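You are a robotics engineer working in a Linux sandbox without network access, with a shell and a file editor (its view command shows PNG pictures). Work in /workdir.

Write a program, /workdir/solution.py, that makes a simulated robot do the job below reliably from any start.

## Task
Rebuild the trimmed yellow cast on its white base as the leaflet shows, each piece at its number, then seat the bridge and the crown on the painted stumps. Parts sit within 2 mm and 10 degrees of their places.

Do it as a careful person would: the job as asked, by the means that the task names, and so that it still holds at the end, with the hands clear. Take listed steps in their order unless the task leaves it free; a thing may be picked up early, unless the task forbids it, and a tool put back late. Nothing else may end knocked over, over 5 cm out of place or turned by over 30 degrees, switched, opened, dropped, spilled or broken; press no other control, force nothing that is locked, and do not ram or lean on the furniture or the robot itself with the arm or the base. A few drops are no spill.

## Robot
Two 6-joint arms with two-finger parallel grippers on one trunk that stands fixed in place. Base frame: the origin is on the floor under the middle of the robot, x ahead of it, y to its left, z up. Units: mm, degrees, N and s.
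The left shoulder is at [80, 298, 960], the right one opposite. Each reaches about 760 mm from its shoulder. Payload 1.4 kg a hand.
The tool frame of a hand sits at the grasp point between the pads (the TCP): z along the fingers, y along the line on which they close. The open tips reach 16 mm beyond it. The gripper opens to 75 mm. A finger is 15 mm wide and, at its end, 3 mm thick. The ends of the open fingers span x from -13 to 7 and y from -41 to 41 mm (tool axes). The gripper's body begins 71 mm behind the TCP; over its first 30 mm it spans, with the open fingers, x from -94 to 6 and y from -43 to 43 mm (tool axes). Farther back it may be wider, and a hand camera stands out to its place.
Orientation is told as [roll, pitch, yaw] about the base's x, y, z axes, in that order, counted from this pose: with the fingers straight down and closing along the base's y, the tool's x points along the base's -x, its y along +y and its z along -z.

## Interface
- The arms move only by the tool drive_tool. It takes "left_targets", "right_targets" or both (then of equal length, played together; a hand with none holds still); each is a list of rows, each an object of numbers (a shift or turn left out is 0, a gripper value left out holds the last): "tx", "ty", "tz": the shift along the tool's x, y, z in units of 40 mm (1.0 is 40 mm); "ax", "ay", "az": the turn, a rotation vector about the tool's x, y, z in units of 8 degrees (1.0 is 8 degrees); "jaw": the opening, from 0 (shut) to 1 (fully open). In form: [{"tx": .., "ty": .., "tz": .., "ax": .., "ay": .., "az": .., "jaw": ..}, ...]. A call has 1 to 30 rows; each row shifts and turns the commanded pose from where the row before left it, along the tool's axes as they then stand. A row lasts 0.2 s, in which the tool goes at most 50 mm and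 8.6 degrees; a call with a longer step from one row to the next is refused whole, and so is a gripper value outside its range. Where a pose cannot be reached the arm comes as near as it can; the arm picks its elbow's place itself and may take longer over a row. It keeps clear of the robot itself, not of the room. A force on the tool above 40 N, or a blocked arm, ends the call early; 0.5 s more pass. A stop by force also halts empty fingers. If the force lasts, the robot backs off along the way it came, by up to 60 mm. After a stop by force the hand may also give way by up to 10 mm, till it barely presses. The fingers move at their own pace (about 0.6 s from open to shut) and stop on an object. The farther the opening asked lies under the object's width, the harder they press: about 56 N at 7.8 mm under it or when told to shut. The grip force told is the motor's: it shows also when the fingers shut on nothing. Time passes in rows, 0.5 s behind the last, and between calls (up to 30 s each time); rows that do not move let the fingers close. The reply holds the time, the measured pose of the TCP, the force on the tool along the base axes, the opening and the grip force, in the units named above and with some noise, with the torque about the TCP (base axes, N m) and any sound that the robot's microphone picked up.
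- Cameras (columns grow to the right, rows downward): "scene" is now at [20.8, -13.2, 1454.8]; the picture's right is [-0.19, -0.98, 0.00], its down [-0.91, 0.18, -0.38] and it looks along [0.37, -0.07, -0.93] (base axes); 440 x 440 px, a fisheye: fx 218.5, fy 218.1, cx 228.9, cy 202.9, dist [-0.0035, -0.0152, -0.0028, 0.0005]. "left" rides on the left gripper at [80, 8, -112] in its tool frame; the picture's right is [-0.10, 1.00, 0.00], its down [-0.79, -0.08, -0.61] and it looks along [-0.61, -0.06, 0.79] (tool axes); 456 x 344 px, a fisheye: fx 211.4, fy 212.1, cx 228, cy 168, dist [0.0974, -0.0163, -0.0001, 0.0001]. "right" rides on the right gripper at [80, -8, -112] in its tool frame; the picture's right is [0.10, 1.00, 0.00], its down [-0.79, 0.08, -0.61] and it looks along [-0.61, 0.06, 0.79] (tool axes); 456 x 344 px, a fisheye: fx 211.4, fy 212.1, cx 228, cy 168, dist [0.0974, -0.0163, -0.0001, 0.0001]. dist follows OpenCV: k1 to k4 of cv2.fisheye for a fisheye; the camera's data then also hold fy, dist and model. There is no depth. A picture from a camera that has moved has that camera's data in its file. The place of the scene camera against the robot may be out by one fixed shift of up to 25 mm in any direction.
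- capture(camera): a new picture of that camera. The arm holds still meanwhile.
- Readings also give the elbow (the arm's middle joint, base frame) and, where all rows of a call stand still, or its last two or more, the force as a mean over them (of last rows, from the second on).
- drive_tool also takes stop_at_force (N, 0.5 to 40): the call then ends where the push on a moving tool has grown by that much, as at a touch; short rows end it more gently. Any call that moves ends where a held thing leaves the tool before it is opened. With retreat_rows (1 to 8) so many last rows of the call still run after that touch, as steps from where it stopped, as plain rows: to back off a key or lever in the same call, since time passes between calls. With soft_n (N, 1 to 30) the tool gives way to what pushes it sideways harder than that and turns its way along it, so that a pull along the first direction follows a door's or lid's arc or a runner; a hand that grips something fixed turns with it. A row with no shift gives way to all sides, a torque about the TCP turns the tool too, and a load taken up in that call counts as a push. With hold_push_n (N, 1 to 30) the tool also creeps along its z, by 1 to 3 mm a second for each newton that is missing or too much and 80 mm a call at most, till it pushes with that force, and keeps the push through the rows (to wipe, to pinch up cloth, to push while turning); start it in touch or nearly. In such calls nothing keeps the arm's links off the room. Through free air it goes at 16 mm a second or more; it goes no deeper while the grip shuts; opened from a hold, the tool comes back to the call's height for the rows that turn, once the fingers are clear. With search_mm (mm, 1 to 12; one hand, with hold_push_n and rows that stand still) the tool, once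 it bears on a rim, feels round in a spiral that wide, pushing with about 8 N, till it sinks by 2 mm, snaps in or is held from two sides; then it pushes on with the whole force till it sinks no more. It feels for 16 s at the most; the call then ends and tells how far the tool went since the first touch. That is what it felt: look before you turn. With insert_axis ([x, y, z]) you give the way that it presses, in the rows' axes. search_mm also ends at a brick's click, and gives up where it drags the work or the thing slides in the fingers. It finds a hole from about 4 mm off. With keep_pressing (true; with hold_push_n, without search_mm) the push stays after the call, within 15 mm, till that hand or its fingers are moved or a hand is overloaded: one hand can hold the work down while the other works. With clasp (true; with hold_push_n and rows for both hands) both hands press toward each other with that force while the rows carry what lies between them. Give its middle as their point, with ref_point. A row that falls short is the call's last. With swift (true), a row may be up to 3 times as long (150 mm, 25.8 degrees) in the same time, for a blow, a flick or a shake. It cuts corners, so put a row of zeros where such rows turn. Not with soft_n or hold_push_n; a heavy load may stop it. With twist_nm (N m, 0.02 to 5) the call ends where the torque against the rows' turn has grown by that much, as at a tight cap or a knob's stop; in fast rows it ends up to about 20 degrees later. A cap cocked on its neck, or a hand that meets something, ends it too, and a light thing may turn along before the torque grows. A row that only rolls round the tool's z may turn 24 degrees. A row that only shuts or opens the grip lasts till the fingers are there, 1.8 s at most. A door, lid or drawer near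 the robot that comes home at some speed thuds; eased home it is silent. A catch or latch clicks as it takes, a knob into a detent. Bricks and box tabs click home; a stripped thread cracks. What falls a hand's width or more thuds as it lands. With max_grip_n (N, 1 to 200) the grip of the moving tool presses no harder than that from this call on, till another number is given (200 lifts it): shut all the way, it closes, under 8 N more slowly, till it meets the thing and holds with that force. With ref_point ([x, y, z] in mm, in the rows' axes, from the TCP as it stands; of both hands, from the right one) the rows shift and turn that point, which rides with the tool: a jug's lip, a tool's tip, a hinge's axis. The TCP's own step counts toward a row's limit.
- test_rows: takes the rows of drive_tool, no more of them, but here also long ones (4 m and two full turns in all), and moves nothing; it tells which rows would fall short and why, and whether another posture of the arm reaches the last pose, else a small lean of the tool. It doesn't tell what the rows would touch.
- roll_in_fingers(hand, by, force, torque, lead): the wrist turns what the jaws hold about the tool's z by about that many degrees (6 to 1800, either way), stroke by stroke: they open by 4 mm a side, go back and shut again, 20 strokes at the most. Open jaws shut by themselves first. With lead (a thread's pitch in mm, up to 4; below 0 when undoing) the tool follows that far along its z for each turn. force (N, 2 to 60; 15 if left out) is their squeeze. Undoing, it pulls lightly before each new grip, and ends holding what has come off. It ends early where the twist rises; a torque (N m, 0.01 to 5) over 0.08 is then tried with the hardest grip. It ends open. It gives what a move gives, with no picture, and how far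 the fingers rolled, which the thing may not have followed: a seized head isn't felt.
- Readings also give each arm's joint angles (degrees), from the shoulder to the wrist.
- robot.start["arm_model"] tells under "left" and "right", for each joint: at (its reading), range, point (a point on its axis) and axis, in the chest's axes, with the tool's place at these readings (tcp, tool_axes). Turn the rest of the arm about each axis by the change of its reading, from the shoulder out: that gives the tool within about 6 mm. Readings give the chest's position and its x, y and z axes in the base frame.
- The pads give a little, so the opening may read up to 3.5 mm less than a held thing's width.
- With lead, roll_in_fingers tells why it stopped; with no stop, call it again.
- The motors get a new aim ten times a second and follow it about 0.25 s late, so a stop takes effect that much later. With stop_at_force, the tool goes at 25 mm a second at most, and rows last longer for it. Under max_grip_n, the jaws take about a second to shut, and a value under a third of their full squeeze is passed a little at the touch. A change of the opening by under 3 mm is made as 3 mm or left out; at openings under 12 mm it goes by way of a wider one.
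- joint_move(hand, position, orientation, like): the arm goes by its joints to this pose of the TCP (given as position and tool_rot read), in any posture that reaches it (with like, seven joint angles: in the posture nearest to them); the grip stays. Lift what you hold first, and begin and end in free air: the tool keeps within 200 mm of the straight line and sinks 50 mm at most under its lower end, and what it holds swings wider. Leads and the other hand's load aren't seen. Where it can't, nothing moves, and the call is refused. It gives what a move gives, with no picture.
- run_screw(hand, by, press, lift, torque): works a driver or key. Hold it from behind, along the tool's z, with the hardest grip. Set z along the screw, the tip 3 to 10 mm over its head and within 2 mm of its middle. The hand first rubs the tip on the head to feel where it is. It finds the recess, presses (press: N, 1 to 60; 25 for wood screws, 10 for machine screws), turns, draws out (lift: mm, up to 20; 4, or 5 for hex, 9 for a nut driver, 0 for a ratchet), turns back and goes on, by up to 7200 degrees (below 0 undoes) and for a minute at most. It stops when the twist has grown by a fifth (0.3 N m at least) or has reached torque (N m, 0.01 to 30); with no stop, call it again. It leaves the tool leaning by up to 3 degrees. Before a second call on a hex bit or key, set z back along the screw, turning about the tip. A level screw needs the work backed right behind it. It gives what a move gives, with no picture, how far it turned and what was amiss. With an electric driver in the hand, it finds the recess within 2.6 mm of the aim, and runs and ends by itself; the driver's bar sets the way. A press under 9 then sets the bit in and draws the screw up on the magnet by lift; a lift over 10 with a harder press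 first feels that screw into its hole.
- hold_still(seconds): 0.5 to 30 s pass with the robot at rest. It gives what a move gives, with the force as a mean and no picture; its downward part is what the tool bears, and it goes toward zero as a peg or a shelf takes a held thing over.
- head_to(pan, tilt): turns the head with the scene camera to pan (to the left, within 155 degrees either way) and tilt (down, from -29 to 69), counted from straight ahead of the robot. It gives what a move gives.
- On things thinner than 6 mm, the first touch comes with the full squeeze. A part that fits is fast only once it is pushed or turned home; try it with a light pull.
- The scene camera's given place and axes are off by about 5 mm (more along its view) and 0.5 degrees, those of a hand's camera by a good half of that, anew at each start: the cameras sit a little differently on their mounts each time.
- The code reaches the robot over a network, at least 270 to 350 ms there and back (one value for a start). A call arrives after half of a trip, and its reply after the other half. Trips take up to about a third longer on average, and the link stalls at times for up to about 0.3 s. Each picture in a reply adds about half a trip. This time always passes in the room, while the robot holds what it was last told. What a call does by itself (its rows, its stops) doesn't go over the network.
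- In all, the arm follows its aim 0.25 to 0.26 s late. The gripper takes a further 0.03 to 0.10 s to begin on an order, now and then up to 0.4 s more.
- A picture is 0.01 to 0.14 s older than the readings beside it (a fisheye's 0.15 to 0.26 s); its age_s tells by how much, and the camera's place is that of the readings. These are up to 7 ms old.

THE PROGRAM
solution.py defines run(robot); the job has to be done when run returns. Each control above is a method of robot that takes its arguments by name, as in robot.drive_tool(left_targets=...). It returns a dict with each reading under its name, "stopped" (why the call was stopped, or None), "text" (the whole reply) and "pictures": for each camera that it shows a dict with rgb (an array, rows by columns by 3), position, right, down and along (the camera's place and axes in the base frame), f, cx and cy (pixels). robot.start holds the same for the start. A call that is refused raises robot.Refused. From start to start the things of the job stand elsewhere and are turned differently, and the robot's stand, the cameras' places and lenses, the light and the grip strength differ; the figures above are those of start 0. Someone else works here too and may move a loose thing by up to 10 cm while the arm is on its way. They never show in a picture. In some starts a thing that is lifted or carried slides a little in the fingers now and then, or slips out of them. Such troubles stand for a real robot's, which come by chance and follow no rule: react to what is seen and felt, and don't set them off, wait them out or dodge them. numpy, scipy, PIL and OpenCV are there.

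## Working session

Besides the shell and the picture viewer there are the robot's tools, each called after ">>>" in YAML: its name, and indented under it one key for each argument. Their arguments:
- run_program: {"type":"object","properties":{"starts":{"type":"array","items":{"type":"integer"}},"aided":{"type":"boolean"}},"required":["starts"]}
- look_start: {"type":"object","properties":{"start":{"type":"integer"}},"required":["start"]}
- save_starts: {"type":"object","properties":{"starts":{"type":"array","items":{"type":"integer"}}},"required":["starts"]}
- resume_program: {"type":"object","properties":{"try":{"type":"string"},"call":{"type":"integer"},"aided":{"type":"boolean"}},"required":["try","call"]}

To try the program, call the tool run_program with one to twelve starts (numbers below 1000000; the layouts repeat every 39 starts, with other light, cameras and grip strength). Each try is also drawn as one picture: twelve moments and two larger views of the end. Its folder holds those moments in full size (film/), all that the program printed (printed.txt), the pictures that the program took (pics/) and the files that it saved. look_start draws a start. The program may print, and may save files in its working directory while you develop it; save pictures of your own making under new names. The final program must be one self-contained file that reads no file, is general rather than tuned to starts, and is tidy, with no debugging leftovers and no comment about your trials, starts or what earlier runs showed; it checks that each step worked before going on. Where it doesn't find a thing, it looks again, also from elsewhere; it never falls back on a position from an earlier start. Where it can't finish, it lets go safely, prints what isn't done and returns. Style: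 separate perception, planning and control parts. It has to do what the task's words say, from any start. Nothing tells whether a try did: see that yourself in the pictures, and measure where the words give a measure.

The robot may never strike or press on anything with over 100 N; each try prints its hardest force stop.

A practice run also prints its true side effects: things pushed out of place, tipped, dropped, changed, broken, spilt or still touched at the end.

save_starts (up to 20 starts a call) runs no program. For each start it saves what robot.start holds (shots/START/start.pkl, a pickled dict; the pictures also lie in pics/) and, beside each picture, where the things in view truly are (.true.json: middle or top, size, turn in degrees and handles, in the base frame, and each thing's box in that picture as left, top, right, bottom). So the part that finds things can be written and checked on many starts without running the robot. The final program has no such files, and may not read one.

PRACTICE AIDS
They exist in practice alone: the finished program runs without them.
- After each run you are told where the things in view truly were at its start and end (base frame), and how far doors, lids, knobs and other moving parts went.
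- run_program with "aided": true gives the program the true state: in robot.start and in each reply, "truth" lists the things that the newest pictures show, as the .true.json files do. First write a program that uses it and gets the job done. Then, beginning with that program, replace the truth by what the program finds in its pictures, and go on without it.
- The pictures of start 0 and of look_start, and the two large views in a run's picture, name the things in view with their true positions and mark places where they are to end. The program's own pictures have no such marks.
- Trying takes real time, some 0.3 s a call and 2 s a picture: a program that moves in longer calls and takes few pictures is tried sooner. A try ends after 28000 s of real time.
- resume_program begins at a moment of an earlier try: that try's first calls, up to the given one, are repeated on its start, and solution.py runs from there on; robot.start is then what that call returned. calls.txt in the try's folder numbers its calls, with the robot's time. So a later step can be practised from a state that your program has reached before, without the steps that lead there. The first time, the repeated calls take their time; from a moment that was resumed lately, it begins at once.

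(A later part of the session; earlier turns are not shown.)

```bash
cd /workdir && cat src/30_tracking.py src/35_finding.py src/40_calibration.py
```

```text
# ======================================================================================
# Perception: pictures, and the fit of a known shape to their edges.
# ======================================================================================

# Middle and spread of log(red / green) and log(blue / green), for each kind of surface.
CHROMA = {
    "yellow": ((0.11, -0.74), (0.15, 0.30)),
    "white": ((0.01, -0.02), (0.09, 0.11)),
    "porcelain": ((0.05, -0.10), (0.10, 0.15)),
    "bench": ((-0.20, -0.10), (0.10, 0.11)),
    "wood": ((0.21, -0.25), (0.09, 0.11)),
    "red": ((1.00, -0.20), (0.55, 0.30)),
    "green": ((-0.80, -0.50), (0.42, 0.28)),
    "blue": ((-0.50, 0.55), (0.35, 0.35)),
}


def likeness(rgb, material):
    """How far colours look like that surface, from 0 to 1."""
    middle, spread = CHROMA[material]
    rgb = np.maximum(rgb, 0) + 4
    off = ((np.log(rgb[..., 0] / rgb[..., 1]) - middle[0]) / spread[0]) ** 2 \
        + ((np.log(rgb[..., 2] / rgb[..., 1]) - middle[1]) / spread[1]) ** 2
    darkest = 20 if np.hypot(*middle) < 0.5 else 8
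    return np.clip((rgb.max(-1) - darkest) / 16, 0, 1) / (1 + (off / 1.2) ** 2)


class Picture:
    """A fisheye picture and the pose of its camera."""

    def __init__(self, data, white=(1, 1, 1)):
        self.rgb = np.asarray(data["rgb"], np.float32) / np.float32(white)
        self.focal = np.array([data["f"], data["fy"]])
        self.centre = np.array([data["cx"], data["cy"]])
        self.distortion = list(data["dist"])[::-1] + [1.0]
        axes = np.array([data["right"], data["down"], data["along"]]).T
        self.camera = make_pose(Rotation.from_matrix(axes).as_matrix(), data["position"])
        self.joints = None
        self.opening = None
        self._maps = {}

    def balanced(self, white):
        self.rgb, self._maps = self.rgb / np.float32(white), {}
        return self

    def pixels(self, points):
        """Where points of the camera's frame show."""
        across = np.hypot(points[..., 0], points[..., 1]) + 1e-9
        angle = np.minimum(np.arctan2(across, points[..., 2]), 1.7)
        scale = angle * np.polyval(self.distortion, angle ** 2) / across
        return points[..., :2] * scale[..., None] * self.focal + self.centre

    def rays(self, pixels):
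        """The unit rays through pixels, in the camera's frame."""
        plane = (np.asarray(pixels, float) - self.centre) / self.focal
        radius = angle = np.hypot(plane[..., 0], plane[..., 1]) + 1e-9
        for _ in range(6):
            angle = radius / np.polyval(self.distortion, angle ** 2)
        return np.concatenate([plane * (np.sin(angle) / radius)[..., None], np.cos(angle)[..., None]], -1)

    def project(self, points):
        return self.pixels(apply(inverse(self.camera), points))

    def on_level(self, pixels, height):
        """Where the rays through pixels meet a level plane."""
        rays = self.rays(pixels) @ self.camera[:3, :3].T
        return self.camera[:3, 3] + rays * (height - self.camera[2, 3]) / np.minimum(rays[..., 2:], -1e-6)

    def covers(self, pixels, border=3):
        size = np.array(self.rgb.shape[1::-1])
        return (((pixels >= border) & (pixels <= size - 1 - border)).all(-1)
                & (np.linalg.norm(pixels - self.centre, axis=-1) < 228 - border))

    def sample(self, pixels, image=None, interpolation=cv2.INTER_LINEAR):
        image = self.rgb if image is None else image
        grid = np.asarray(pixels, np.float32).reshape(-1, pixels.shape[-2], 2)
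        values = cv2.remap(image, grid, None, interpolation)
        return values.reshape(pixels.shape[:-1] + image.shape[2:])

    def map_of(self, material):
        if material not in self._maps:
            self._maps[material] = likeness(cv2.GaussianBlur(self.rgb, (0, 0), 0.6), material).astype(np.float32)
        return self._maps[material]


def nudged(pose, change):
    """The pose shifted, and turned about its own origin, along the axes of its parent frame."""
    return make_pose(from_twist(change)[:3, :3] @ pose[:3, :3], pose[:3, 3] + change[:3])


def change_between(a, b):
    return np.r_[b[:3, 3] - a[:3, 3], Rotation.from_matrix(b[:3, :3] @ a[:3, :3].T).as_rotvec()]


def information(shifts, turns):
    """The information matrix of independent spreads in mm and in degrees."""
    return np.diag(np.r_[np.broadcast_to(shifts, 3), np.radians(np.broadcast_to(turns, 3))] ** -2.0)


@dataclass
class View:
    """A picture, with its camera and the bodies that may hide things, in the frame of a fit."""
    picture: Picture
    camera: np.ndarray
    others: list = field(default_factory=list)
    steadiness: np.ndarray = field(default_factory=lambda: information(1e-3, 1e-3))

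    def meets(self, bodies, pixels):
        """The distance to the first of the bodies along each pixel's ray, its material and part."""
        rays = self.picture.rays(pixels) @ self.camera[:3, :3].T
        nearest = np.full(len(rays), np.inf)
        material, part = np.full(len(rays), "", "U8"), np.full(len(rays), -1)
        for index, (shape, pose) in enumerate(bodies):
            distance, which = shape.cast(apply(inverse(pose), self.camera[:3, 3]), rays @ pose[:3, :3])
            nearer = distance < nearest
            nearest[nearer] = distance[nearer]
            material[nearer] = np.array(shape.materials)[which[nearer]]
            part[nearer] = which[nearer] if index == 0 else -1
        return nearest, material, part


class Edges:
    """The edges that a view shows within some pixels of those of a shape at a guessed pose."""

    STEP, PEAKS, NOISE, CLUTTER = 0.5, 3, 0.3, 0.06

    def __init__(self, view, shape, pose, reach):
        self.view, self.shape = view, shape
        self._choose(pose)
        self.offsets = np.zeros((len(self.index), self.PEAKS))
        self.scores = np.zeros((len(self.index), self.PEAKS))
        if len(self.index):
            self._measure(reach)

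    def _pixels(self, pose, points):
        return self.view.picture.pixels(apply(inverse(self.view.camera) @ pose, points))

    def _choose(self, pose):
        """Keeps the outline, the sharp creases and the marks, as far as nothing hides them."""
        shape, picture = self.shape, self.view.picture
        sight = apply(inverse(pose), self.view.camera[:3, 3]) - shape.points
        facing = np.stack([(normal * unit(sight)).sum(1) for normal in (shape.n1, shape.n2)])
        outline = (facing[0] > 0) != (facing[1] > 0)
        mark = (shape.part < 0) & (facing[0] > 0.15)
        crease = (facing.min(0) > 0.15) & shape.sharp
        index = np.flatnonzero((outline | mark | crease) & (shape.material != "hidden"))
        points, tangent = shape.points[index], shape.tangent[index]
        distance = np.linalg.norm(sight[index], axis=1)
        pixels = self._pixels(pose, points)
        along = (self._pixels(pose, points + 0.1 * tangent) - pixels) / 0.1
        outward = np.where(mark[index, None], np.cross(tangent, shape.n1[index]), (shape.n1 + shape.n2)[index])
        normal = unit(along)[:, ::-1] * [1, -1]
        normal *= np.sign(((self._pixels(pose, points + 0.1 * outward) - pixels) * normal).sum(1))[:, None]
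        bodies = [(shape, pose)] + self.view.others
        probes = np.vstack([pixels - 0.5 * normal, pixels + 1.2 * normal])
        depth, material, part = (np.split(a, 2) for a in self.view.meets(bodies, probes))
        own = np.where(mark[index], part[0], shape.part[index])
        hidden = [(depth[k] < distance - 1.5) & ((part[k] != own) | (part[k] < 0)) for k in (0, 1)]
        scale = np.linalg.norm(along, axis=1)
        keep = ~hidden[0] & ~hidden[1] & picture.covers(pixels)
        keep &= outline[index] | (shape.to_corner[index] * scale > 0.8)
        self.index, self.pixels, self.normal = index[keep], pixels[keep], normal[keep]
        self.material, self.behind = shape.material[self.index], material[1][keep]
        self.faint = self.material == self.behind
        self.weight = np.minimum(shape.length[self.index] * scale[keep] / 2, 1) * np.where(self.faint, 0.5, 1)

    def _measure(self, reach):
        """Finds the steps in colour across each edge, and rates them by the colours on their sides."""
        steps = np.arange(-reach - 2, reach + 2.01, self.STEP)
        lines = self.pixels[:, None] + steps[:, None] * self.normal[:, None]
        side = 0.7 * self.normal[:, None, ::-1] * [1, -1]
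        profile = sum(self.view.picture.sample(lines + k * side, interpolation=cv2.INTER_CUBIC) for k in (-1, 0, 1)) / 3
        slope = np.sqrt(((profile[:, 2:] - profile[:, :-2]) ** 2).mean(2))
        before, height, after = slope[:, 1:-3], slope[:, 2:-2], slope[:, 3:-1]
        inside, outside = profile[:, :-6], profile[:, 6:]
        contrast = height / (2.0 + 0.03 * profile[:, 3:-3].mean(2))
        score = (height > before) * (height >= after) * contrast ** 2 / (1 + contrast ** 2)
        for material in np.unique(self.material):
            rows = self.material == material
            if material in CHROMA:
                alike = likeness(outside[rows], material)
                score[rows] *= 0.08 + 0.92 * likeness(inside[rows], material)
                if material != "white":
                    score[rows] *= 1 - 0.8 * np.where(self.faint[rows, None], 1 - alike, alike)
                else:
                    brighter = inside[rows].mean(2) / (inside[rows].mean(2) + outside[rows].mean(2) + 1)
                    score[rows] *= np.clip(3 * brighter - 0.5, 0.1, 1)
            else:
                score[rows] *= outside[rows].sum(2) > inside[rows].sum(2)
        offsets = steps[3:-3] + self.STEP * np.clip(0.5 * (before - after) / (before - 2 * height + after - 1e-6), -1, 1)
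        best = np.argsort(-score * np.exp(-0.5 * (offsets / reach) ** 2), axis=1)[:, :self.PEAKS]
        self.offsets, self.scores = np.take_along_axis(offsets, best, 1), np.take_along_axis(score, best, 1)

    def misses(self, pose, tolerance):
        """For each edge point: how far it is from the picture's edge, and how surely that is its own."""
        moved = ((self._pixels(pose, self.shape.points[self.index]) - self.pixels) * self.normal).sum(1)
        gaps = self.offsets - moved[:, None]
        belief = self.scores * np.exp(-0.5 * (gaps / tolerance) ** 2)
        total = belief.sum(1)
        return (belief * gaps).sum(1) / (total + 1e-12), total / (total + self.CLUTTER), total

    def slopes(self, pose):
        """How each edge point moves across its edge as it shifts along the axes of the fit."""
        points = apply(pose, self.shape.points[self.index])
        probes = points + np.vstack([np.zeros(3), 0.01 * np.eye(3)])[:, None]
        pixels = self._pixels(np.eye(4), probes)
        return ((pixels[1:] - pixels[0]) * self.normal).sum(2).T / 0.01, points - pose[:3, 3]

    def equations(self, pose, tolerance):
        gaps, sureness, _ = self.misses(pose, tolerance)
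        slopes, arms = self.slopes(pose)
        jacobian = np.c_[slopes, np.cross(arms, slopes)]
        weighted = jacobian.T * self.weight * sureness / max(self.NOISE, 0.6 * tolerance) ** 2
        return weighted @ jacobian, weighted @ gaps

    def support(self, pose):
        """The length of the clear edges that were found, and of those that should show."""
        clear = self.weight * ~self.faint
        return clear @ np.minimum(self.misses(pose, 0.6)[2] / 0.4, 1), clear.sum()


@dataclass
class Fit:
    pose: np.ndarray
    information: np.ndarray
    support: float
    evidence: float
    poses: list


def fit_shape(shape, guess, prior, views, reaches=(5, 3, 2, 2), expected=None, shifts=0):
    """The pose at which the shape's edges lie on those of the views.

    prior is the information that the expected pose (by default the guess) carries. Each view
    may see the shape a little off the common pose, as far as its steadiness allows; shifts
    are first guesses of that.
    """
    pose, expected = guess, guess if expected is None else expected
    slack = np.zeros((len(views), 6))
    slack[:, :3] = shifts
    for reach in reaches:
        edges = [Edges(view, shape, nudged(pose, own), reach) for view, own in zip(views, slack)]
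        for tolerance in np.maximum(reach * np.array([0.55, 0.4, 0.3, 0.22]), 0.45):
            total, pull, terms = prior.copy(), prior @ change_between(pose, expected), []
            for view, found, own in zip(views, edges, slack):
                hessian, gradient = found.equations(nudged(pose, own), tolerance)
                give = np.linalg.inv(hessian + view.steadiness)
                rest = give @ (gradient - view.steadiness @ own)
                total += hessian - hessian @ give @ hessian
                pull += gradient - hessian @ rest
                terms.append((rest, give @ hessian))
            step = np.linalg.solve(total, pull)
            pose = nudged(pose, step)
            slack += [rest - coupling @ step for rest, coupling in terms]
    poses = [nudged(pose, own) for own in slack]
    found, due = np.sum([e.support(own) for e, own in zip(edges, poses)], axis=0)
    return Fit(pose, total, found / (due + 1), found, poses)


# ======================================================================================
# Perception: finding things without a close guess.
# ======================================================================================

def level_grid(middle, half, step, height):
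    """Points on a level plane around a middle, indexed by x and y."""
    x, y = (np.arange(m - h, m + h + step / 2, step) for m, h in zip(middle[:2], np.broadcast_to(half, 2)))
    return np.dstack([*np.meshgrid(x, y, indexing="ij"), np.full((len(x), len(y)), float(height))])


def find_white_disc(picture, middle, half):
    """The likeliest middle of the base: a white disc that has bench or wood around it."""
    step = 2.5
    grid = level_grid(middle, np.add(half, 70), step, BENCH + BASE_HEIGHT - 8)
    pixels = picture.project(grid)
    white, yellow, bench, wood = (picture.sample(pixels, picture.map_of(m)) for m in ("white", "yellow", "bench", "wood"))
    white *= np.clip((picture.sample(pixels).mean(2) - 40) / 25, 0, 1)
    radius = step * np.hypot(*np.mgrid[-28:29, -28:29])
    disc, rim = (mask.astype(np.float32) / mask.sum() for mask in (radius < 46, (radius > 53) & (radius < 68)))
    inside = white + 0.5 * yellow - bench - wood
    score = cv2.filter2D(inside, -1, disc) + cv2.filter2D(bench + wood - 0.5 * white, -1, rim)
    score = score[28:-28, 28:-28]
    best = np.unravel_index(score.argmax(), score.shape)
    return grid[28:-28, 28:-28][best] if score[best] > 0.45 else None


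def track_base(view, guess, seated=(), reaches=(5, 3, 2, 2), spread=(10, 5)):
    """Fits the base, with the parts that are seated on it, in one view."""
    return fit_shape(cast_shape(tuple(seated)), guess, information(*spread), [view], reaches)


def find_base(view, middle, half, seated=()):
    """Seeks the white disc, then in it the block's outline and its dark sockets and numbers."""
    centre = find_white_disc(view.picture, middle, half)
    if centre is None:
        return None
    step, top = 1.25, BENCH + BASE_HEIGHT
    grid = level_grid(centre, 90, step, top)
    grey = np.log(view.picture.sample(view.picture.project(grid)).min(2) + 5)
    white = view.picture.sample(view.picture.project(grid), view.picture.map_of("white"))
    square = np.ones((9, 9), np.uint8)
    spots = np.minimum(cv2.morphologyEx(grey, cv2.MORPH_BLACKHAT, square), 0.6) * cv2.morphologyEx(white, cv2.MORPH_CLOSE, square)
    steps = np.minimum(np.hypot(*np.gradient(grey)), 0.12) * cv2.dilate(white, square[:3, :3]) / 0.2
    spots, steps = (cv2.GaussianBlur(m, (0, 0), 1.3) - cv2.GaussianBlur(m, (0, 0), 5) for m in (spots, steps))
    dark = np.array([socket[:2] for socket, piece in zip(SOCKETS, PIECES) if piece not in seated] + BASE_DIGITS)
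    outline = BASE.points[(BASE.part == 0) & (BASE.points[:, 2] > -0.01), :2][::4]
    margin, rated = 42, []
    size = len(grid) - 2 * margin
    for angle, scale in itertools.product(range(0, 360, 5), (0.88, 0.94, 1.0, 1.06, 1.12)):
        score = 0
        for image, points in ((spots, dark), (steps, outline)):
            cells = np.round(points @ turn("z", angle)[:2, :2].T * scale / step).astype(int) + margin
            score = score + sum(image[i:i + size, j:j + size] for i, j in cells) / len(cells)
        i, j = np.unravel_index(score.argmax(), score.shape)
        eye = view.camera[:3, 3]
        rated.append((score[i, j], shift(*(eye + (grid[i + margin, j + margin] - eye) / scale)) @ turn("z", angle)))
    rated.sort(key=lambda item: -item[0])
    fits = [track_base(view, guess, seated, (7, 5, 3, 2, 2)) for _, guess in rated[:8]]
    best = max(fits, key=lambda fit: fit.support)
    return best if best.support > 0.75 and best.evidence > 40 else None


def find_leaflet(pictures, middle, half, angles):
    """The pose at which the leaflet's outline is brightest inside against its outside."""
    across, up = np.linspace(-0.45, 0.45, 6) * LEAFLET_WIDTH, np.linspace(0.1, 0.9, 4) * LEAFLET_LENGTH
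    rim = np.array([(x, 0, z) for x in across for z in (0, LEAFLET_LENGTH)]
                   + [(side * LEAFLET_WIDTH / 2, 0, z) for z in up for side in (-1, 1)])
    outward = np.array([(0, 0, side) for _ in across for side in (-1, 1)] + [(side, 0, 0) for _ in up for side in (-1, 1)])
    papers = [np.log(cv2.morphologyEx(p.rgb.min(2), cv2.MORPH_CLOSE, np.ones((3, 3))) + 30) for p in pictures]
    for step, band in ((12, 14), (4, 6), (1.5, 3)):
        places, best = level_grid(middle, half, step, BENCH).reshape(-1, 3), (-np.inf,)
        for angle in np.arange(angles[0], angles[1] + 0.1, step / 3):
            probes = [places[:, None] + apply(turn("z", angle) @ LEAFLET_FACE, rim + k * band * outward) for k in (-1, 1)]
            score = 0
            for picture, paper in zip(pictures, papers):
                inner, outer = (picture.project(points) for points in probes)
                contrast = np.clip(picture.sample(inner, paper) - picture.sample(outer, paper), -0.1, 0.3)
                score = score + (contrast * picture.covers(inner) * picture.covers(outer)).mean(1)
            best = max(best, (score.max(), angle, tuple(places[score.argmax()])))
        score, angle, middle = best
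        half, angles = 1.5 * step, (angle - step / 2, angle + step / 2)
    return shift(*middle) @ turn("z", angle) if score > 0.07 else None


# ======================================================================================
# Perception: what the arms' readings miss, learnt from their views of the base.
# ======================================================================================

class Calibration:
    """An arm's true tool and camera: offsets of its joints, of its camera's mount and of its root."""

    SPREAD = np.array([0.8, 0.7, 0.7, 3.5, 1.5, 3.5, 3, 3, 3, 0.4, 0.4, 0.4, 4, 4, 3])
    HOME = np.array([0.0, 20, 90, 70, 90, 0])

    def __init__(self, hand):
        self.kinematics = Kinematics(hand)
        self.nominal_mount = camera_mount(hand)
        self.white = np.ones(3)
        self.fingers = None
        self.take(np.zeros(len(self.SPREAD)))

    def take(self, values):
        self.values = values
        self.mount = nudged(self.nominal_mount, np.r_[values[6:9], np.radians(values[9:12])])
        home, off = self.kinematics.forward(np.array([self.HOME, self.HOME + values[:6]]))
        self.lift = shift(*(values[12:] + (home - off)[:3, 3]))

    def offsets(self, joints):
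        """The fixed offsets, the sag of the outstretched arm, and that of the wrist under a tilted hand."""
        lift, fore, tilt = np.moveaxis(np.radians(np.cumsum(joints[..., 1:4] + self.values[1:4], -1)), -1, 0)
        arm = 0.6 * (np.sin(lift) + np.sin(fore) - 1.5)
        wrist = 0.5 * np.sin(tilt) + 0.12 * np.tanh(12 * np.sin(tilt))
        return self.values[:6] + arm[..., None] * np.eye(6)[1] + wrist[..., None] * np.eye(6)[3]

    def tool(self, joints):
        return self.lift @ self.kinematics.forward(joints + self.offsets(joints))

    def camera(self, joints):
        return self.tool(joints) @ self.mount

    def joints_for(self, poses):
        joints = self.kinematics.solve(inverse(self.lift) @ poses)
        return joints - self.offsets(joints - self.values[:6])


class Sighting:
    """A thing as one arm's camera saw it, in that camera's frame."""

    def __init__(self, calibration, view, fit, doubt=(0.35, 0.12)):
        self.calibration, self.joints = calibration, view.picture.joints
        self.pose = inverse(view.camera) @ fit.pose
        axes = np.kron(np.eye(2), view.camera[:3, :3].T)
        covariance = axes @ np.linalg.inv(fit.information) @ axes.T + np.linalg.inv(information(*doubt))
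        self.weight = np.linalg.cholesky(np.linalg.inv(covariance)).T

    def miss(self, camera, pose):
        return self.weight @ change_between(inverse(camera) @ pose, self.pose)


def sight_fingers(calibration, pictures):
    """Tells the calibration where its camera sees the open fingers. Returns whether it does."""
    views = [View(picture, calibration.nominal_mount) for picture in pictures]
    fit = fit_shape(fingers(pictures[0].opening), np.eye(4), information(3.5, 0.4), views, (12, 8, 6, 4, 3, 2))
    if fit.support > 0.6:
        calibration.fingers = Sighting(calibration, views[0], fit, (0.1, 1.0))
    return fit.support > 0.6


def calibrate(sightings):
    """Fits the calibrations to sightings of the resting base. Returns its pose and each one's misfit."""
    calibrations = list({id(s.calibration): s.calibration for s in sightings}.values())
    first = sightings[0].calibration.camera(sightings[0].joints) @ sightings[0].pose
    trust = np.ones(len(sightings))

    def base_pose(x):
        return shift(x[0], x[1], BENCH + BASE_HEIGHT) @ turn("z", x[2])

    def misses(x):
        for calibration, values in zip(calibrations, x[3:].reshape(len(calibrations), -1)):
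            calibration.take(values)
        base = base_pose(x)
        return np.array([s.miss(s.calibration.camera(s.joints), base) for s in sightings])

    def residuals(x):
        return np.concatenate([(misses(x) * trust[:, None]).ravel()] + [c.values / c.SPREAD for c in calibrations]
                              + [c.fingers.miss(c.mount, np.eye(4)) for c in calibrations if c.fingers])

    x = np.concatenate([[*first[:2, 3], heading(first)]] + [c.values for c in calibrations])
    for _ in range(4):
        x = least_squares(residuals, x, method="lm", xtol=1e-5).x
        misfit = np.linalg.norm(misses(x), axis=1)
        trust = 1 / np.sqrt(1 + (misfit / max(4, 1.5 * np.median(misfit))) ** 4)
    return base_pose(x), misfit
```

```bash
cd /workdir && cat src/45_survey.py src/47_following.py src/50_room.py
```

```text
# ======================================================================================
# Perception: the survey of the bench, and telling which part lies how.
# ======================================================================================

CELL = 3.0
GRID = level_grid((490, 0), (390, 540), CELL, BENCH)
CLUTTER = 58.0


def cell_of(points):
    index = np.round((points[..., :2] - GRID[0, 0, :2]) / CELL).astype(int)
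    return np.clip(index[..., 0], 0, GRID.shape[0] - 1), np.clip(index[..., 1], 0, GRID.shape[1] - 1)


def disc(radius):
    size = 2 * int(round(radius)) + 1
    return cv2.getStructuringElement(cv2.MORPH_ELLIPSE, (size, size))


def white_gains(picture, base):
    """The gains that make the top of the base neutral."""
    points = apply(base, level_grid((0, 0), 28, 2, 0))
    colours = picture.sample(picture.project(points)).reshape(-1, 3)
    colours = colours[(colours.min(1) > 45) & (colours.max(1) < 250)]
    return np.median(colours / colours[:, 1:2], 0) / np.exp([0.01, 0, -0.02]) if len(colours) > 100 else np.ones(3)


class Survey:
    """Gathers what pictures tell of each cell of the bench: how low it is free, and its colour."""

    LEVELS = np.array([0, 8, RACK_TOP, 24, 34, 46])
    RANGE = 340.0
    # Where parts are sought: their material, and the height of their middle on the bench or in a rack.
    LAYERS = (("yellow", 6.0), ("yellow", 17.0), ("porcelain", 4.5), ("porcelain", 26.0))

    def __init__(self):
        self.free = np.zeros((len(self.LEVELS),) + GRID.shape[:2], np.uint8)
        self.wood = np.zeros(GRID.shape[:2], np.uint8)
        self.ayes, self.noes = np.zeros((2, len(self.LAYERS)) + GRID.shape[:2], np.uint8)

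    def add(self, picture):
        def at(height, mask):
            points = GRID + [0, 0, height]
            near = np.linalg.norm(points - picture.camera[:3, 3], axis=2) < self.RANGE
            pixels = picture.project(points[near])
            whole = np.round(pixels[picture.covers(pixels)]).astype(int)
            near[near] = picture.covers(pixels)
            values = np.zeros(near.shape + mask.shape[2:], np.uint8)
            values[near] = mask[whole[:, 1], whole[:, 0]]
            return values

        masks = {name: np.uint8(picture.map_of(name) > 0.45) for name in ("bench", "wood", "yellow", "porcelain")}
        bench, ground = cv2.erode(masks["bench"], disc(1)), cv2.erode(masks["bench"] | masks["wood"], disc(1))
        self.free += np.maximum.accumulate([at(level, ground if level >= RACK_TOP else bench) for level in self.LEVELS])
        self.wood += at(RACK_TOP, masks["wood"])
        masks["porcelain"] &= picture.rgb.min(2) > 40
        for layer, (material, height) in enumerate(self.LAYERS):
            mask = ndimage.grey_opening(masks[material], 2)
            votes = at(height, np.dstack([cv2.dilate(mask, disc(1)), ground & (1 - cv2.dilate(mask, disc(3)))]))
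            self.ayes[layer] += votes[..., 0]
            self.noes[layer] += votes[..., 1]

    def bench(self):
        """The cells where the bench is bare."""
        bare = cv2.morphologyEx(np.uint8(self.free[0] >= 2), cv2.MORPH_OPEN, disc(1))
        labels, count = ndimage.label(bare)
        return (np.bincount(labels.ravel()) > 150)[labels] & (bare > 0)

    def racks(self):
        """The cells of the wooden racks, with what stands on them."""
        wood = cv2.morphologyEx(np.uint8((self.wood >= 2) & (self.free[0] <= self.wood // 3)), cv2.MORPH_OPEN, disc(2))
        labels, count = ndimage.label(cv2.morphologyEx(wood, cv2.MORPH_CLOSE, disc(7)) & np.uint8(self.free[0] <= 2 + self.wood // 3))
        return ndimage.binary_fill_holes((np.bincount(labels.ravel()) > 150)[labels] & (labels > 0))

    def extent(self):
        """The cells within the outline of the bench, as far as it was seen."""
        cells = np.zeros(GRID.shape[:2], np.uint8)
        if self.bench().any():
            cv2.fillConvexPoly(cells, cv2.convexHull(np.argwhere(self.bench())[:, ::-1].astype(np.int32)), 1)
        return cells > 0

    def heights(self):
        """An upper bound of how high things stand in each cell; nothing stands beside the bench."""
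        heights = np.r_[self.LEVELS, CLUTTER][(self.free < 2).sum(0)]
        heights[self.racks()] = RACK_TOP
        return np.where(self.extent() | ~self.bench().any(), heights, 0)

    def spots(self, material):
        """The places that show a material from several sides, the clearest first."""
        layers = [k for k, layer in enumerate(self.LAYERS) if layer[0] == material]
        ayes, noes = self.ayes[layers].astype(np.float32), self.noes[layers].astype(np.float32)
        scores = ndimage.gaussian_filter((ayes - noes) / (ayes + noes + 1.5), (0, 0.8, 0.8)) * self.extent()
        if material == "porcelain":
            around = np.float32(disc(8)) - np.pad(disc(5), 3)
            scores[0] *= cv2.filter2D(np.float32(self.bench() | self.racks()), -1, around / around.sum()) > 0.7
            scores[1] *= cv2.erode(np.uint8(self.racks()), disc(2))
        score, spots = scores.max(0), []
        while score.max() > 0.25 and len(spots) < 20:
            cell = np.unravel_index(score.argmax(), score.shape)
            spots.append(GRID[cell] + [0, 0, self.LAYERS[layers[scores[(slice(None), *cell)].argmax()]][1]])
            score[np.linalg.norm(GRID - GRID[cell], axis=2) < 16] = 0
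        return spots

    def rack_heading(self, point):
        """The heading of the rack under a point, whose y runs along it toward that point, or None."""
        labels = ndimage.label(self.racks())[0]
        cells = GRID[(labels == labels[cell_of(point)]) & (labels > 0)]
        if len(cells) * CELL ** 2 < 0.4 * np.prod(RACK_SIZE):
            return None
        middle, size, angle = cv2.minAreaRect(np.float32(cells[:, :2]))
        angle += 90 * (size[0] > size[1])
        return angle + 180 * (turn("z", angle)[:2, 1] @ (point[:2] - middle) < 0)


def colour_map(picture, material):
    """How far each pixel looks like a part of that material, its painted stump included."""
    colours = ("yellow", "red", "green", "blue") if material == "yellow" else (material,)
    return np.max([picture.map_of(colour) for colour in colours], 0)


class Patch:
    """What a view shows of a material around a point, squared to the line of sight, to match outlines with."""

    STEP, HALF = 0.7, 36

    def __init__(self, view, material, point, reach):
        self.eye, self.point, self.margin = view.camera[:3, 3], point, int(reach / self.STEP)
        self.distance, along = np.linalg.norm(point - self.eye), unit(point - self.eye)
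        across = unit(np.cross(along, view.camera[:3, 1]))
        self.axes = np.array([across, np.cross(along, across), along])
        cells = np.arange(-self.HALF - self.margin, self.HALF + self.margin + 1) * self.STEP
        points = point + np.dstack(np.meshgrid(cells, cells)) @ self.axes[:2]
        pixels = view.picture.pixels(apply(inverse(view.camera), points))
        depth, known, _ = (a.reshape(pixels.shape[:2]) for a in view.meets(view.others, pixels.reshape(-1, 2)))
        telling = view.picture.covers(pixels) & (depth > self.distance - 8) & (known != material)
        colour = view.picture.sample(pixels, colour_map(view.picture, material))
        self.gains = np.float32(np.clip(4 * (colour - 0.35), -1, 1) * telling)
        self.penalty = 0.15 * ((np.mgrid[-self.margin:self.margin + 1, -self.margin:self.margin + 1] * self.STEP) ** 2).sum(0)

    def match(self, lumps):
        """The area (square mm) that convex lumps explain where they fit best, and the shift to there."""
        middle, mask = np.vstack(lumps).mean(0), np.zeros((2 * self.HALF + 1,) * 2, np.uint8)
        aside = (self.point - middle) @ self.axes[:2].T @ self.axes[:2]
        for points in lumps:
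            local = (points + aside - self.eye) @ self.axes.T
            cells = local[:, :2] / local[:, 2:] * self.distance / self.STEP + self.HALF
            cv2.fillConvexPoly(mask, cv2.convexHull(np.int32(16 * cells)), 1, shift=4)
        scores = cv2.matchTemplate(self.gains, np.float32(mask), cv2.TM_CCORR) * self.STEP ** 2 - self.penalty
        row, column = np.unravel_index(scores.argmax(), scores.shape)
        move = (np.array([column, row]) - self.margin) * self.STEP @ self.axes[:2]
        return scores[row, column], aside + move * ((middle - self.eye) @ self.axes[2]) / self.distance


def number_contrast(view, pose, side):
    """How much darker than its face the number's place shows on the outer (-1) or inner (1) face, or None."""
    normal = side * pose[:3, 1]
    if normal @ unit(view.camera[:3, 3] - pose[:3, 3]) < 0.4:
        return None
    points = apply(inverse(view.camera) @ pose @ shift(0, 7 * side, 5) @ turn("x", 90), level_grid((0, 0), (1.8, 2.7), 0.3, 0))
    red = view.picture.sample(view.picture.pixels(points))[..., 0]
    return 1 - np.percentile(red, 12) / max(np.percentile(red, 88), 1)


def agreement(part, fit, views):
    """How well a fitted part explains the views: by its edges, its area, its stump's colour and its number."""
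    overlaps, stump, numbers = [], [], []
    for view, pose in zip(views, fit.poses):
        corners = view.picture.pixels(apply(inverse(view.camera) @ pose, part.hull))
        grid = np.moveaxis(np.mgrid[tuple(slice(int(low) - 8, int(high) + 9) for low, high in zip(corners.min(0), corners.max(0)))], 0, -1)
        _, material, index = (a.reshape(grid.shape[:2]) for a in view.meets([(part.shape, pose)] + view.others, grid.reshape(-1, 2)))
        drawn = (index >= 0) & view.picture.covers(grid)
        near = (cv2.dilate(np.uint8(drawn), disc(8)) > 0) & (drawn | (material != part.material)) & view.picture.covers(grid)
        seen = near & (view.picture.sample(grid, colour_map(view.picture, part.material)) > 0.35)
        overlaps.append((drawn & seen).sum() / ((drawn | seen).sum() + 1))
        if part.material == "yellow":
            for colour in ("red", "green", "blue"):
                painted, due = seen & (view.picture.sample(grid, view.picture.map_of(colour)) > 0.4), drawn & (material == colour)
                stump.append([(painted & due).sum(), (painted | due).sum()])
            contrasts = [(side, number_contrast(view, pose, side)) for side in (-1, 1)]
            numbers += [-side * np.clip(contrast - 0.2, -0.15, 0.15) for side, contrast in contrasts if contrast is not None]
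    matched, due = np.sum(stump + [[10, 10]], 0)
    return np.mean(overlaps) + 0.5 * fit.support + 0.3 * (matched / due - 1) + np.sum(numbers) / max(1, len(numbers))


@dataclass
class Find:
    """A part as it was found, in a rack or not, with the height of the surface that bears it, if one does."""
    part: Part
    pose: np.ndarray
    racked: bool = False
    floor: float = BENCH
    score: float = 0.0

    @property
    def middle(self):
        return apply(self.pose, self.part.middle)

    def lumps(self):
        """The convex lumps of it that can show."""
        return [apply(self.pose, points) for points in self.part.shape.parts if not self.racked or points[:, 2].min() > -1]

    def seen_in(self, view):
        """That view, with the rack as one more body that hides things."""
        return View(view.picture, view.camera, view.others + [(self.part.rack, self.pose)] * self.racked, view.steadiness)

    def prior(self, across, up, yaw):
        if self.floor is None:
            return information(across, yaw)
        tilt = 1.2 if lean(self.pose) < 1 else 3.0 if self.part.material == "yellow" else 8.0
        return information((across, across, up), (tilt, tilt, yaw))

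    def moved_to(self, pose, score=0.0):
        """The find at a fitted pose, put back on what bears it."""
        if self.racked or (self.floor is not None and lean(self.pose) < 1):
            pose = shift(*pose[:2, 3], self.pose[2, 3]) @ turn("z", heading(pose))
        elif self.floor is not None:
            pose = shift(0, 0, self.floor - apply(pose, self.part.hull)[:, 2].min()) @ pose
        return Find(self.part, pose, self.racked, self.floor, score)

    def raised(self, rise):
        return Find(self.part, shift(0, 0, rise) @ self.pose, self.racked, self.floor + rise, self.score)


def level_shift(views, point, moves):
    """The level shift of a point that agrees best with those that the views show across their lines of sight."""
    sights = [unit(point - view.camera[:3, 3]) for view in views]
    rows = np.vstack([(np.eye(3) - np.outer(sight, sight))[:, :2] for sight in sights])
    return np.r_[np.linalg.solve(rows.T @ rows + 0.02 * np.eye(2), rows.T @ np.concatenate(moves)), 0]


def refit(guess, views, patches, across, up, yaw):
    """Fits a find anew, from where its outline matches the views' colours."""
    moves = np.array([patch.match(guess.lumps())[1] for patch in patches])
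    step = level_shift(views, guess.middle, moves)
    guess = guess.moved_to(shift(*step) @ guess.pose)
    sights = unit([guess.middle - view.camera[:3, 3] for view in views])
    rest = moves - step - ((moves - step) * sights).sum(1, keepdims=True) * sights
    views = [guess.seen_in(view) for view in views]
    fit = fit_shape(guess.part.shape, guess.pose, guess.prior(across, up, yaw), views, (4, 3, 2), shifts=rest)
    discord = np.mean([np.sum((pose - fit.pose)[:3, 3] ** 2) for pose in fit.poses])
    return guess.moved_to(fit.pose, agreement(guess.part, fit, views) - 0.003 * discord), fit


def identify(parts, views, point, racked, floor, yaws):
    """Which of the parts, all of one material, lies at a point and how: the likely finds, the best first."""
    patches = [Patch(view, parts[0].material, point, 13) for view in views]
    guesses = []
    for part in parts:
        for rest in [shift(0, 0, part.racked - RACK_TOP - part.foot) @ part.upright] if racked else part.rests:
            finds = [Find(part, shift(*point[:2], floor) @ turn("z", yaw) @ rest, racked, floor) for yaw in yaws]
            area = np.array([sum(patch.match(find.lumps())[0] for patch in patches) for find in finds])
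            best = (area >= np.maximum(np.roll(area, 1), np.roll(area, -1))) | (len(yaws) < 8)
            guesses += [(area[k], finds[k]) for k in np.flatnonzero(best & (area > 15 * len(views)))]
    guesses = sorted(guesses, key=lambda item: -item[0])[:8 + 2 * len(parts)]
    return sorted((refit(guess, views, patches, 6, 1.0, 15)[0] for _, guess in guesses), key=lambda find: -find.score)


# ======================================================================================
# Perception: following a part into the fingers and onto its seat.
# ======================================================================================

def in_frame(view, frame, more=()):
    """A view in another frame, with more bodies that may hide things."""
    bodies = [(shape, inverse(frame) @ pose) for shape, pose in list(view.others) + list(more)]
    return View(view.picture, inverse(frame) @ view.camera, bodies, view.steadiness)


def track_held(view, part, held):
    """Fits a held part in a view in the tool's frame. Returns the fit, and whether the part has slid."""
    steady = fit_shape(part.shape, held, information((0.6, 0.4, 0.6), (1.5, 1.2, 2.0)), [view], (3, 2))
    patch, fits = Patch(view, part.material, apply(held, part.middle), 9), []
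    for angle in (0,) if steady.support > 0.6 else (0, -12, 12, -26, 26, -42, 42):
        guess = shift(*PAD_MIDDLE) @ turn("y", angle) @ shift(*-PAD_MIDDLE) @ held
        move = patch.match(Find(part, guess).lumps())[1] * [1, 0, 1]
        fits.append(fit_shape(part.shape, shift(*move) @ guess, information((2.5, 0.7, 2.5), (3, 10, 4)), [view], (4, 3, 2), guess))
    free = max(fits, key=lambda fit: agreement(part, fit, [view]))
    slid = agreement(part, free, [view]) > agreement(part, steady, [view]) + 0.07
    note(kind='held',steady=(steady.support,agreement(part,steady,[view]),change_between(held,steady.pose)),free=(free.support,agreement(part,free,[view]),change_between(held,free.pose)),slid=slid) #DEV
    return (free if slid else steady), slid


def fit_seated(views, base, part, seated):
    """Fits a part where it should sit. Returns its pose in the frame of its seat, and how well that agrees."""
    others, local = [other for other in seated if other is not part], []
    for view in views:
        fit = track_base(in_frame(view, np.eye(4), [(part.shape, base @ part.seat)]), base, others, (6, 4, 2, 2), (4, 1.5))
        if fit.support > 0.5:
            local.append(in_frame(view, fit.pose @ part.seat, [(cast_shape(tuple(others)), fit.pose)]))
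            local[-1].steadiness = information(0.25, 0.3)
    if not local:
        raise BaseMoved("the base is not where it was")
    fits = [fit_shape(part.shape, shift(0, 0, height), information((1.0, 1.0, 2.0), 4), local, (4, 3, 2))
            for height in np.linspace(0, part.entry, 4)]
    scores = [agreement(part, fit, local) - 0.004 * fit.pose[2, 3] for fit in fits]
    return fits[np.argmax(scores)].pose, max(scores)


# ======================================================================================
# Planning: what stands in the way.
# ======================================================================================

def box_surface(low, high, spacing):
    """Points all over the faces of a box."""
    axes = [np.linspace(a, b, max(2, int(np.ceil((b - a) / spacing)) + 1)) for a, b in zip(low, high)]
    points = np.array(list(itertools.product(*axes)))
    return points[(np.isclose(points, low) | np.isclose(points, high)).any(1)]


HAND_BODY = np.vstack([box_surface((-94, -45, -125), (6, 45, -71), 17), box_surface((-84, -40, -270), (-4, 40, -140), 45),
                       box_surface((62, -24, -132), (100, 24, -94), 16), box_surface((20, -12, -150), (50, 12, -125), 30)])
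HAND_CORNERS = HAND_BODY[ConvexHull(HAND_BODY).vertices]


def finger_points(opening):
    """Points on the fingers, close together near the tips."""
    z = np.array([16, 13, 10, 6, 1, -5, -12, -21, -32, -45, -58.0])
    cuts = np.array(FINGER_CUTS)[::-1]
    back, inner, outer = (np.interp(z, cuts[:, 0], cuts[:, k]) for k in (1, 2, 3))
    x = np.linspace(back, FINGER_FRONT + 0.5, 6)
    return np.vstack([np.stack(np.broadcast_arrays(x, side * (opening / 2 + y), z), -1).reshape(-1, 3)
                      for side in (-1, 1) for y in (inner, outer)])


def carried(poses, points):
    """Points of the tool at each of a stack of tool poses."""
    return points @ np.swapaxes(poses[..., :3, :3], -1, -2) + poses[..., None, :3, 3]


class Room:
    """The bench, the leaflet with the wall behind it, the base, the parts, the other clutter and the robot's trunk."""

    def __init__(self):
        self.leaflet, self.leaflet_doubt = None, 40.0
        self.base = None
        self.loose = {}
        self.seated = []
        self.survey = Survey()
        self.heights = self.wide_heights = np.full(GRID.shape[:2], CLUTTER)
        self.open_bench = np.zeros(GRID.shape[:2], bool)

    def map_heights(self, unknown=()):
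        """Takes over the survey's heights, less the known parts; the unknown spots count as tall."""
        heights, racks = self.survey.heights(), self.survey.racks()
        self.open_bench = self.survey.bench()
        for find in self.loose.values():
            outline = cv2.convexHull(np.c_[cell_of(apply(find.pose, find.part.hull))][:, ::-1].astype(np.int32))
            under = cv2.dilate(cv2.fillConvexPoly(np.zeros(heights.shape, np.uint8), outline, 1), disc(2)) > 0
            heights[under] = np.where(racks[under] | find.racked, RACK_TOP, 0)
            self.open_bench |= under & (heights == 0)
        for spot in unknown:
            under = np.linalg.norm(GRID[..., :2] - spot[:2], axis=2) < 20
            heights[under] = np.maximum(heights[under], 36)
            self.open_bench &= ~under
        heights[self.from_base(GRID) < 3] = 0
        heights[self.from_leaflet(GRID + [0, 0, 10]) + self.leaflet_doubt < 3] = 0
        heights = ndimage.grey_opening(np.float32(heights), 2)
        self.heights, self.wide_heights = cv2.dilate(heights, disc(1)), cv2.dilate(heights, disc(5))

    def bodies(self, ignore=None):
        """The shapes and poses of the parts, but for one."""
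        return ([(find.part.shape, find.pose) for find in self.loose.values() if find.part is not ignore]
                + [(part.shape, self.base @ part.seat) for part in self.seated if part is not ignore])

    def from_leaflet(self, points):
        x, y, z = np.moveaxis(apply(inverse(self.leaflet), points), -1, 0)
        slope = np.radians(LEAFLET_LEAN)
        face = (z - 7.5) * np.sin(slope) - y * np.cos(slope)
        board = np.maximum.reduce([np.abs(x) - LEAFLET_WIDTH / 2, face, -y - 3, z - 7.5 - LEAFLET_LENGTH * np.cos(slope)])
        return np.minimum(board, LEAFLET_DEPTH - 20 - y) - self.leaflet_doubt

    def from_base(self, points):
        x, y, z = np.moveaxis(apply(inverse(self.base), points), -1, 0)
        return np.maximum(np.hypot(x, y) - 52, z)

    @staticmethod
    def from_trunk(points):
        return np.maximum(points[..., 0] - 150, points[..., 2] - 915)

    def distances(self, points, ignore=None, wide=False):
        """About how far each point is from everything but the ignored part."""
        heights = self.wide_heights if wide else self.heights
        distance = np.minimum.reduce([points[..., 2] - BENCH - heights[cell_of(points)],
                                      self.from_leaflet(points), self.from_base(points), self.from_trunk(points)])
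        low = points[..., 2] < BENCH + BASE_HEIGHT + 45
        points, nearest = points[low], distance[low]
        for shape, pose in self.bodies(ignore):
            near = ((points - pose[:3, 3]) ** 2).sum(-1) < 48 ** 2
            if near.any():
                local = apply(inverse(pose), points[near])
                inside = [(local @ planes[:, :3].T + planes[:, 3]).max(1) for planes in shape.planes]
                nearest[near] = np.minimum(nearest[near], np.min(inside, 0))
        distance[low] = nearest
        return distance

    def clearance(self, poses, opening, ignore=None, load=None):
        """For tool poses: the room left to the hand's body, and to its fingers and their load."""
        fingers = finger_points(opening) if load is None else np.vstack([finger_points(opening), load])
        return [self.distances(carried(poses, points), ignore, wide).min(-1) for points, wide in ((HAND_BODY, True), (fingers, False))]
```

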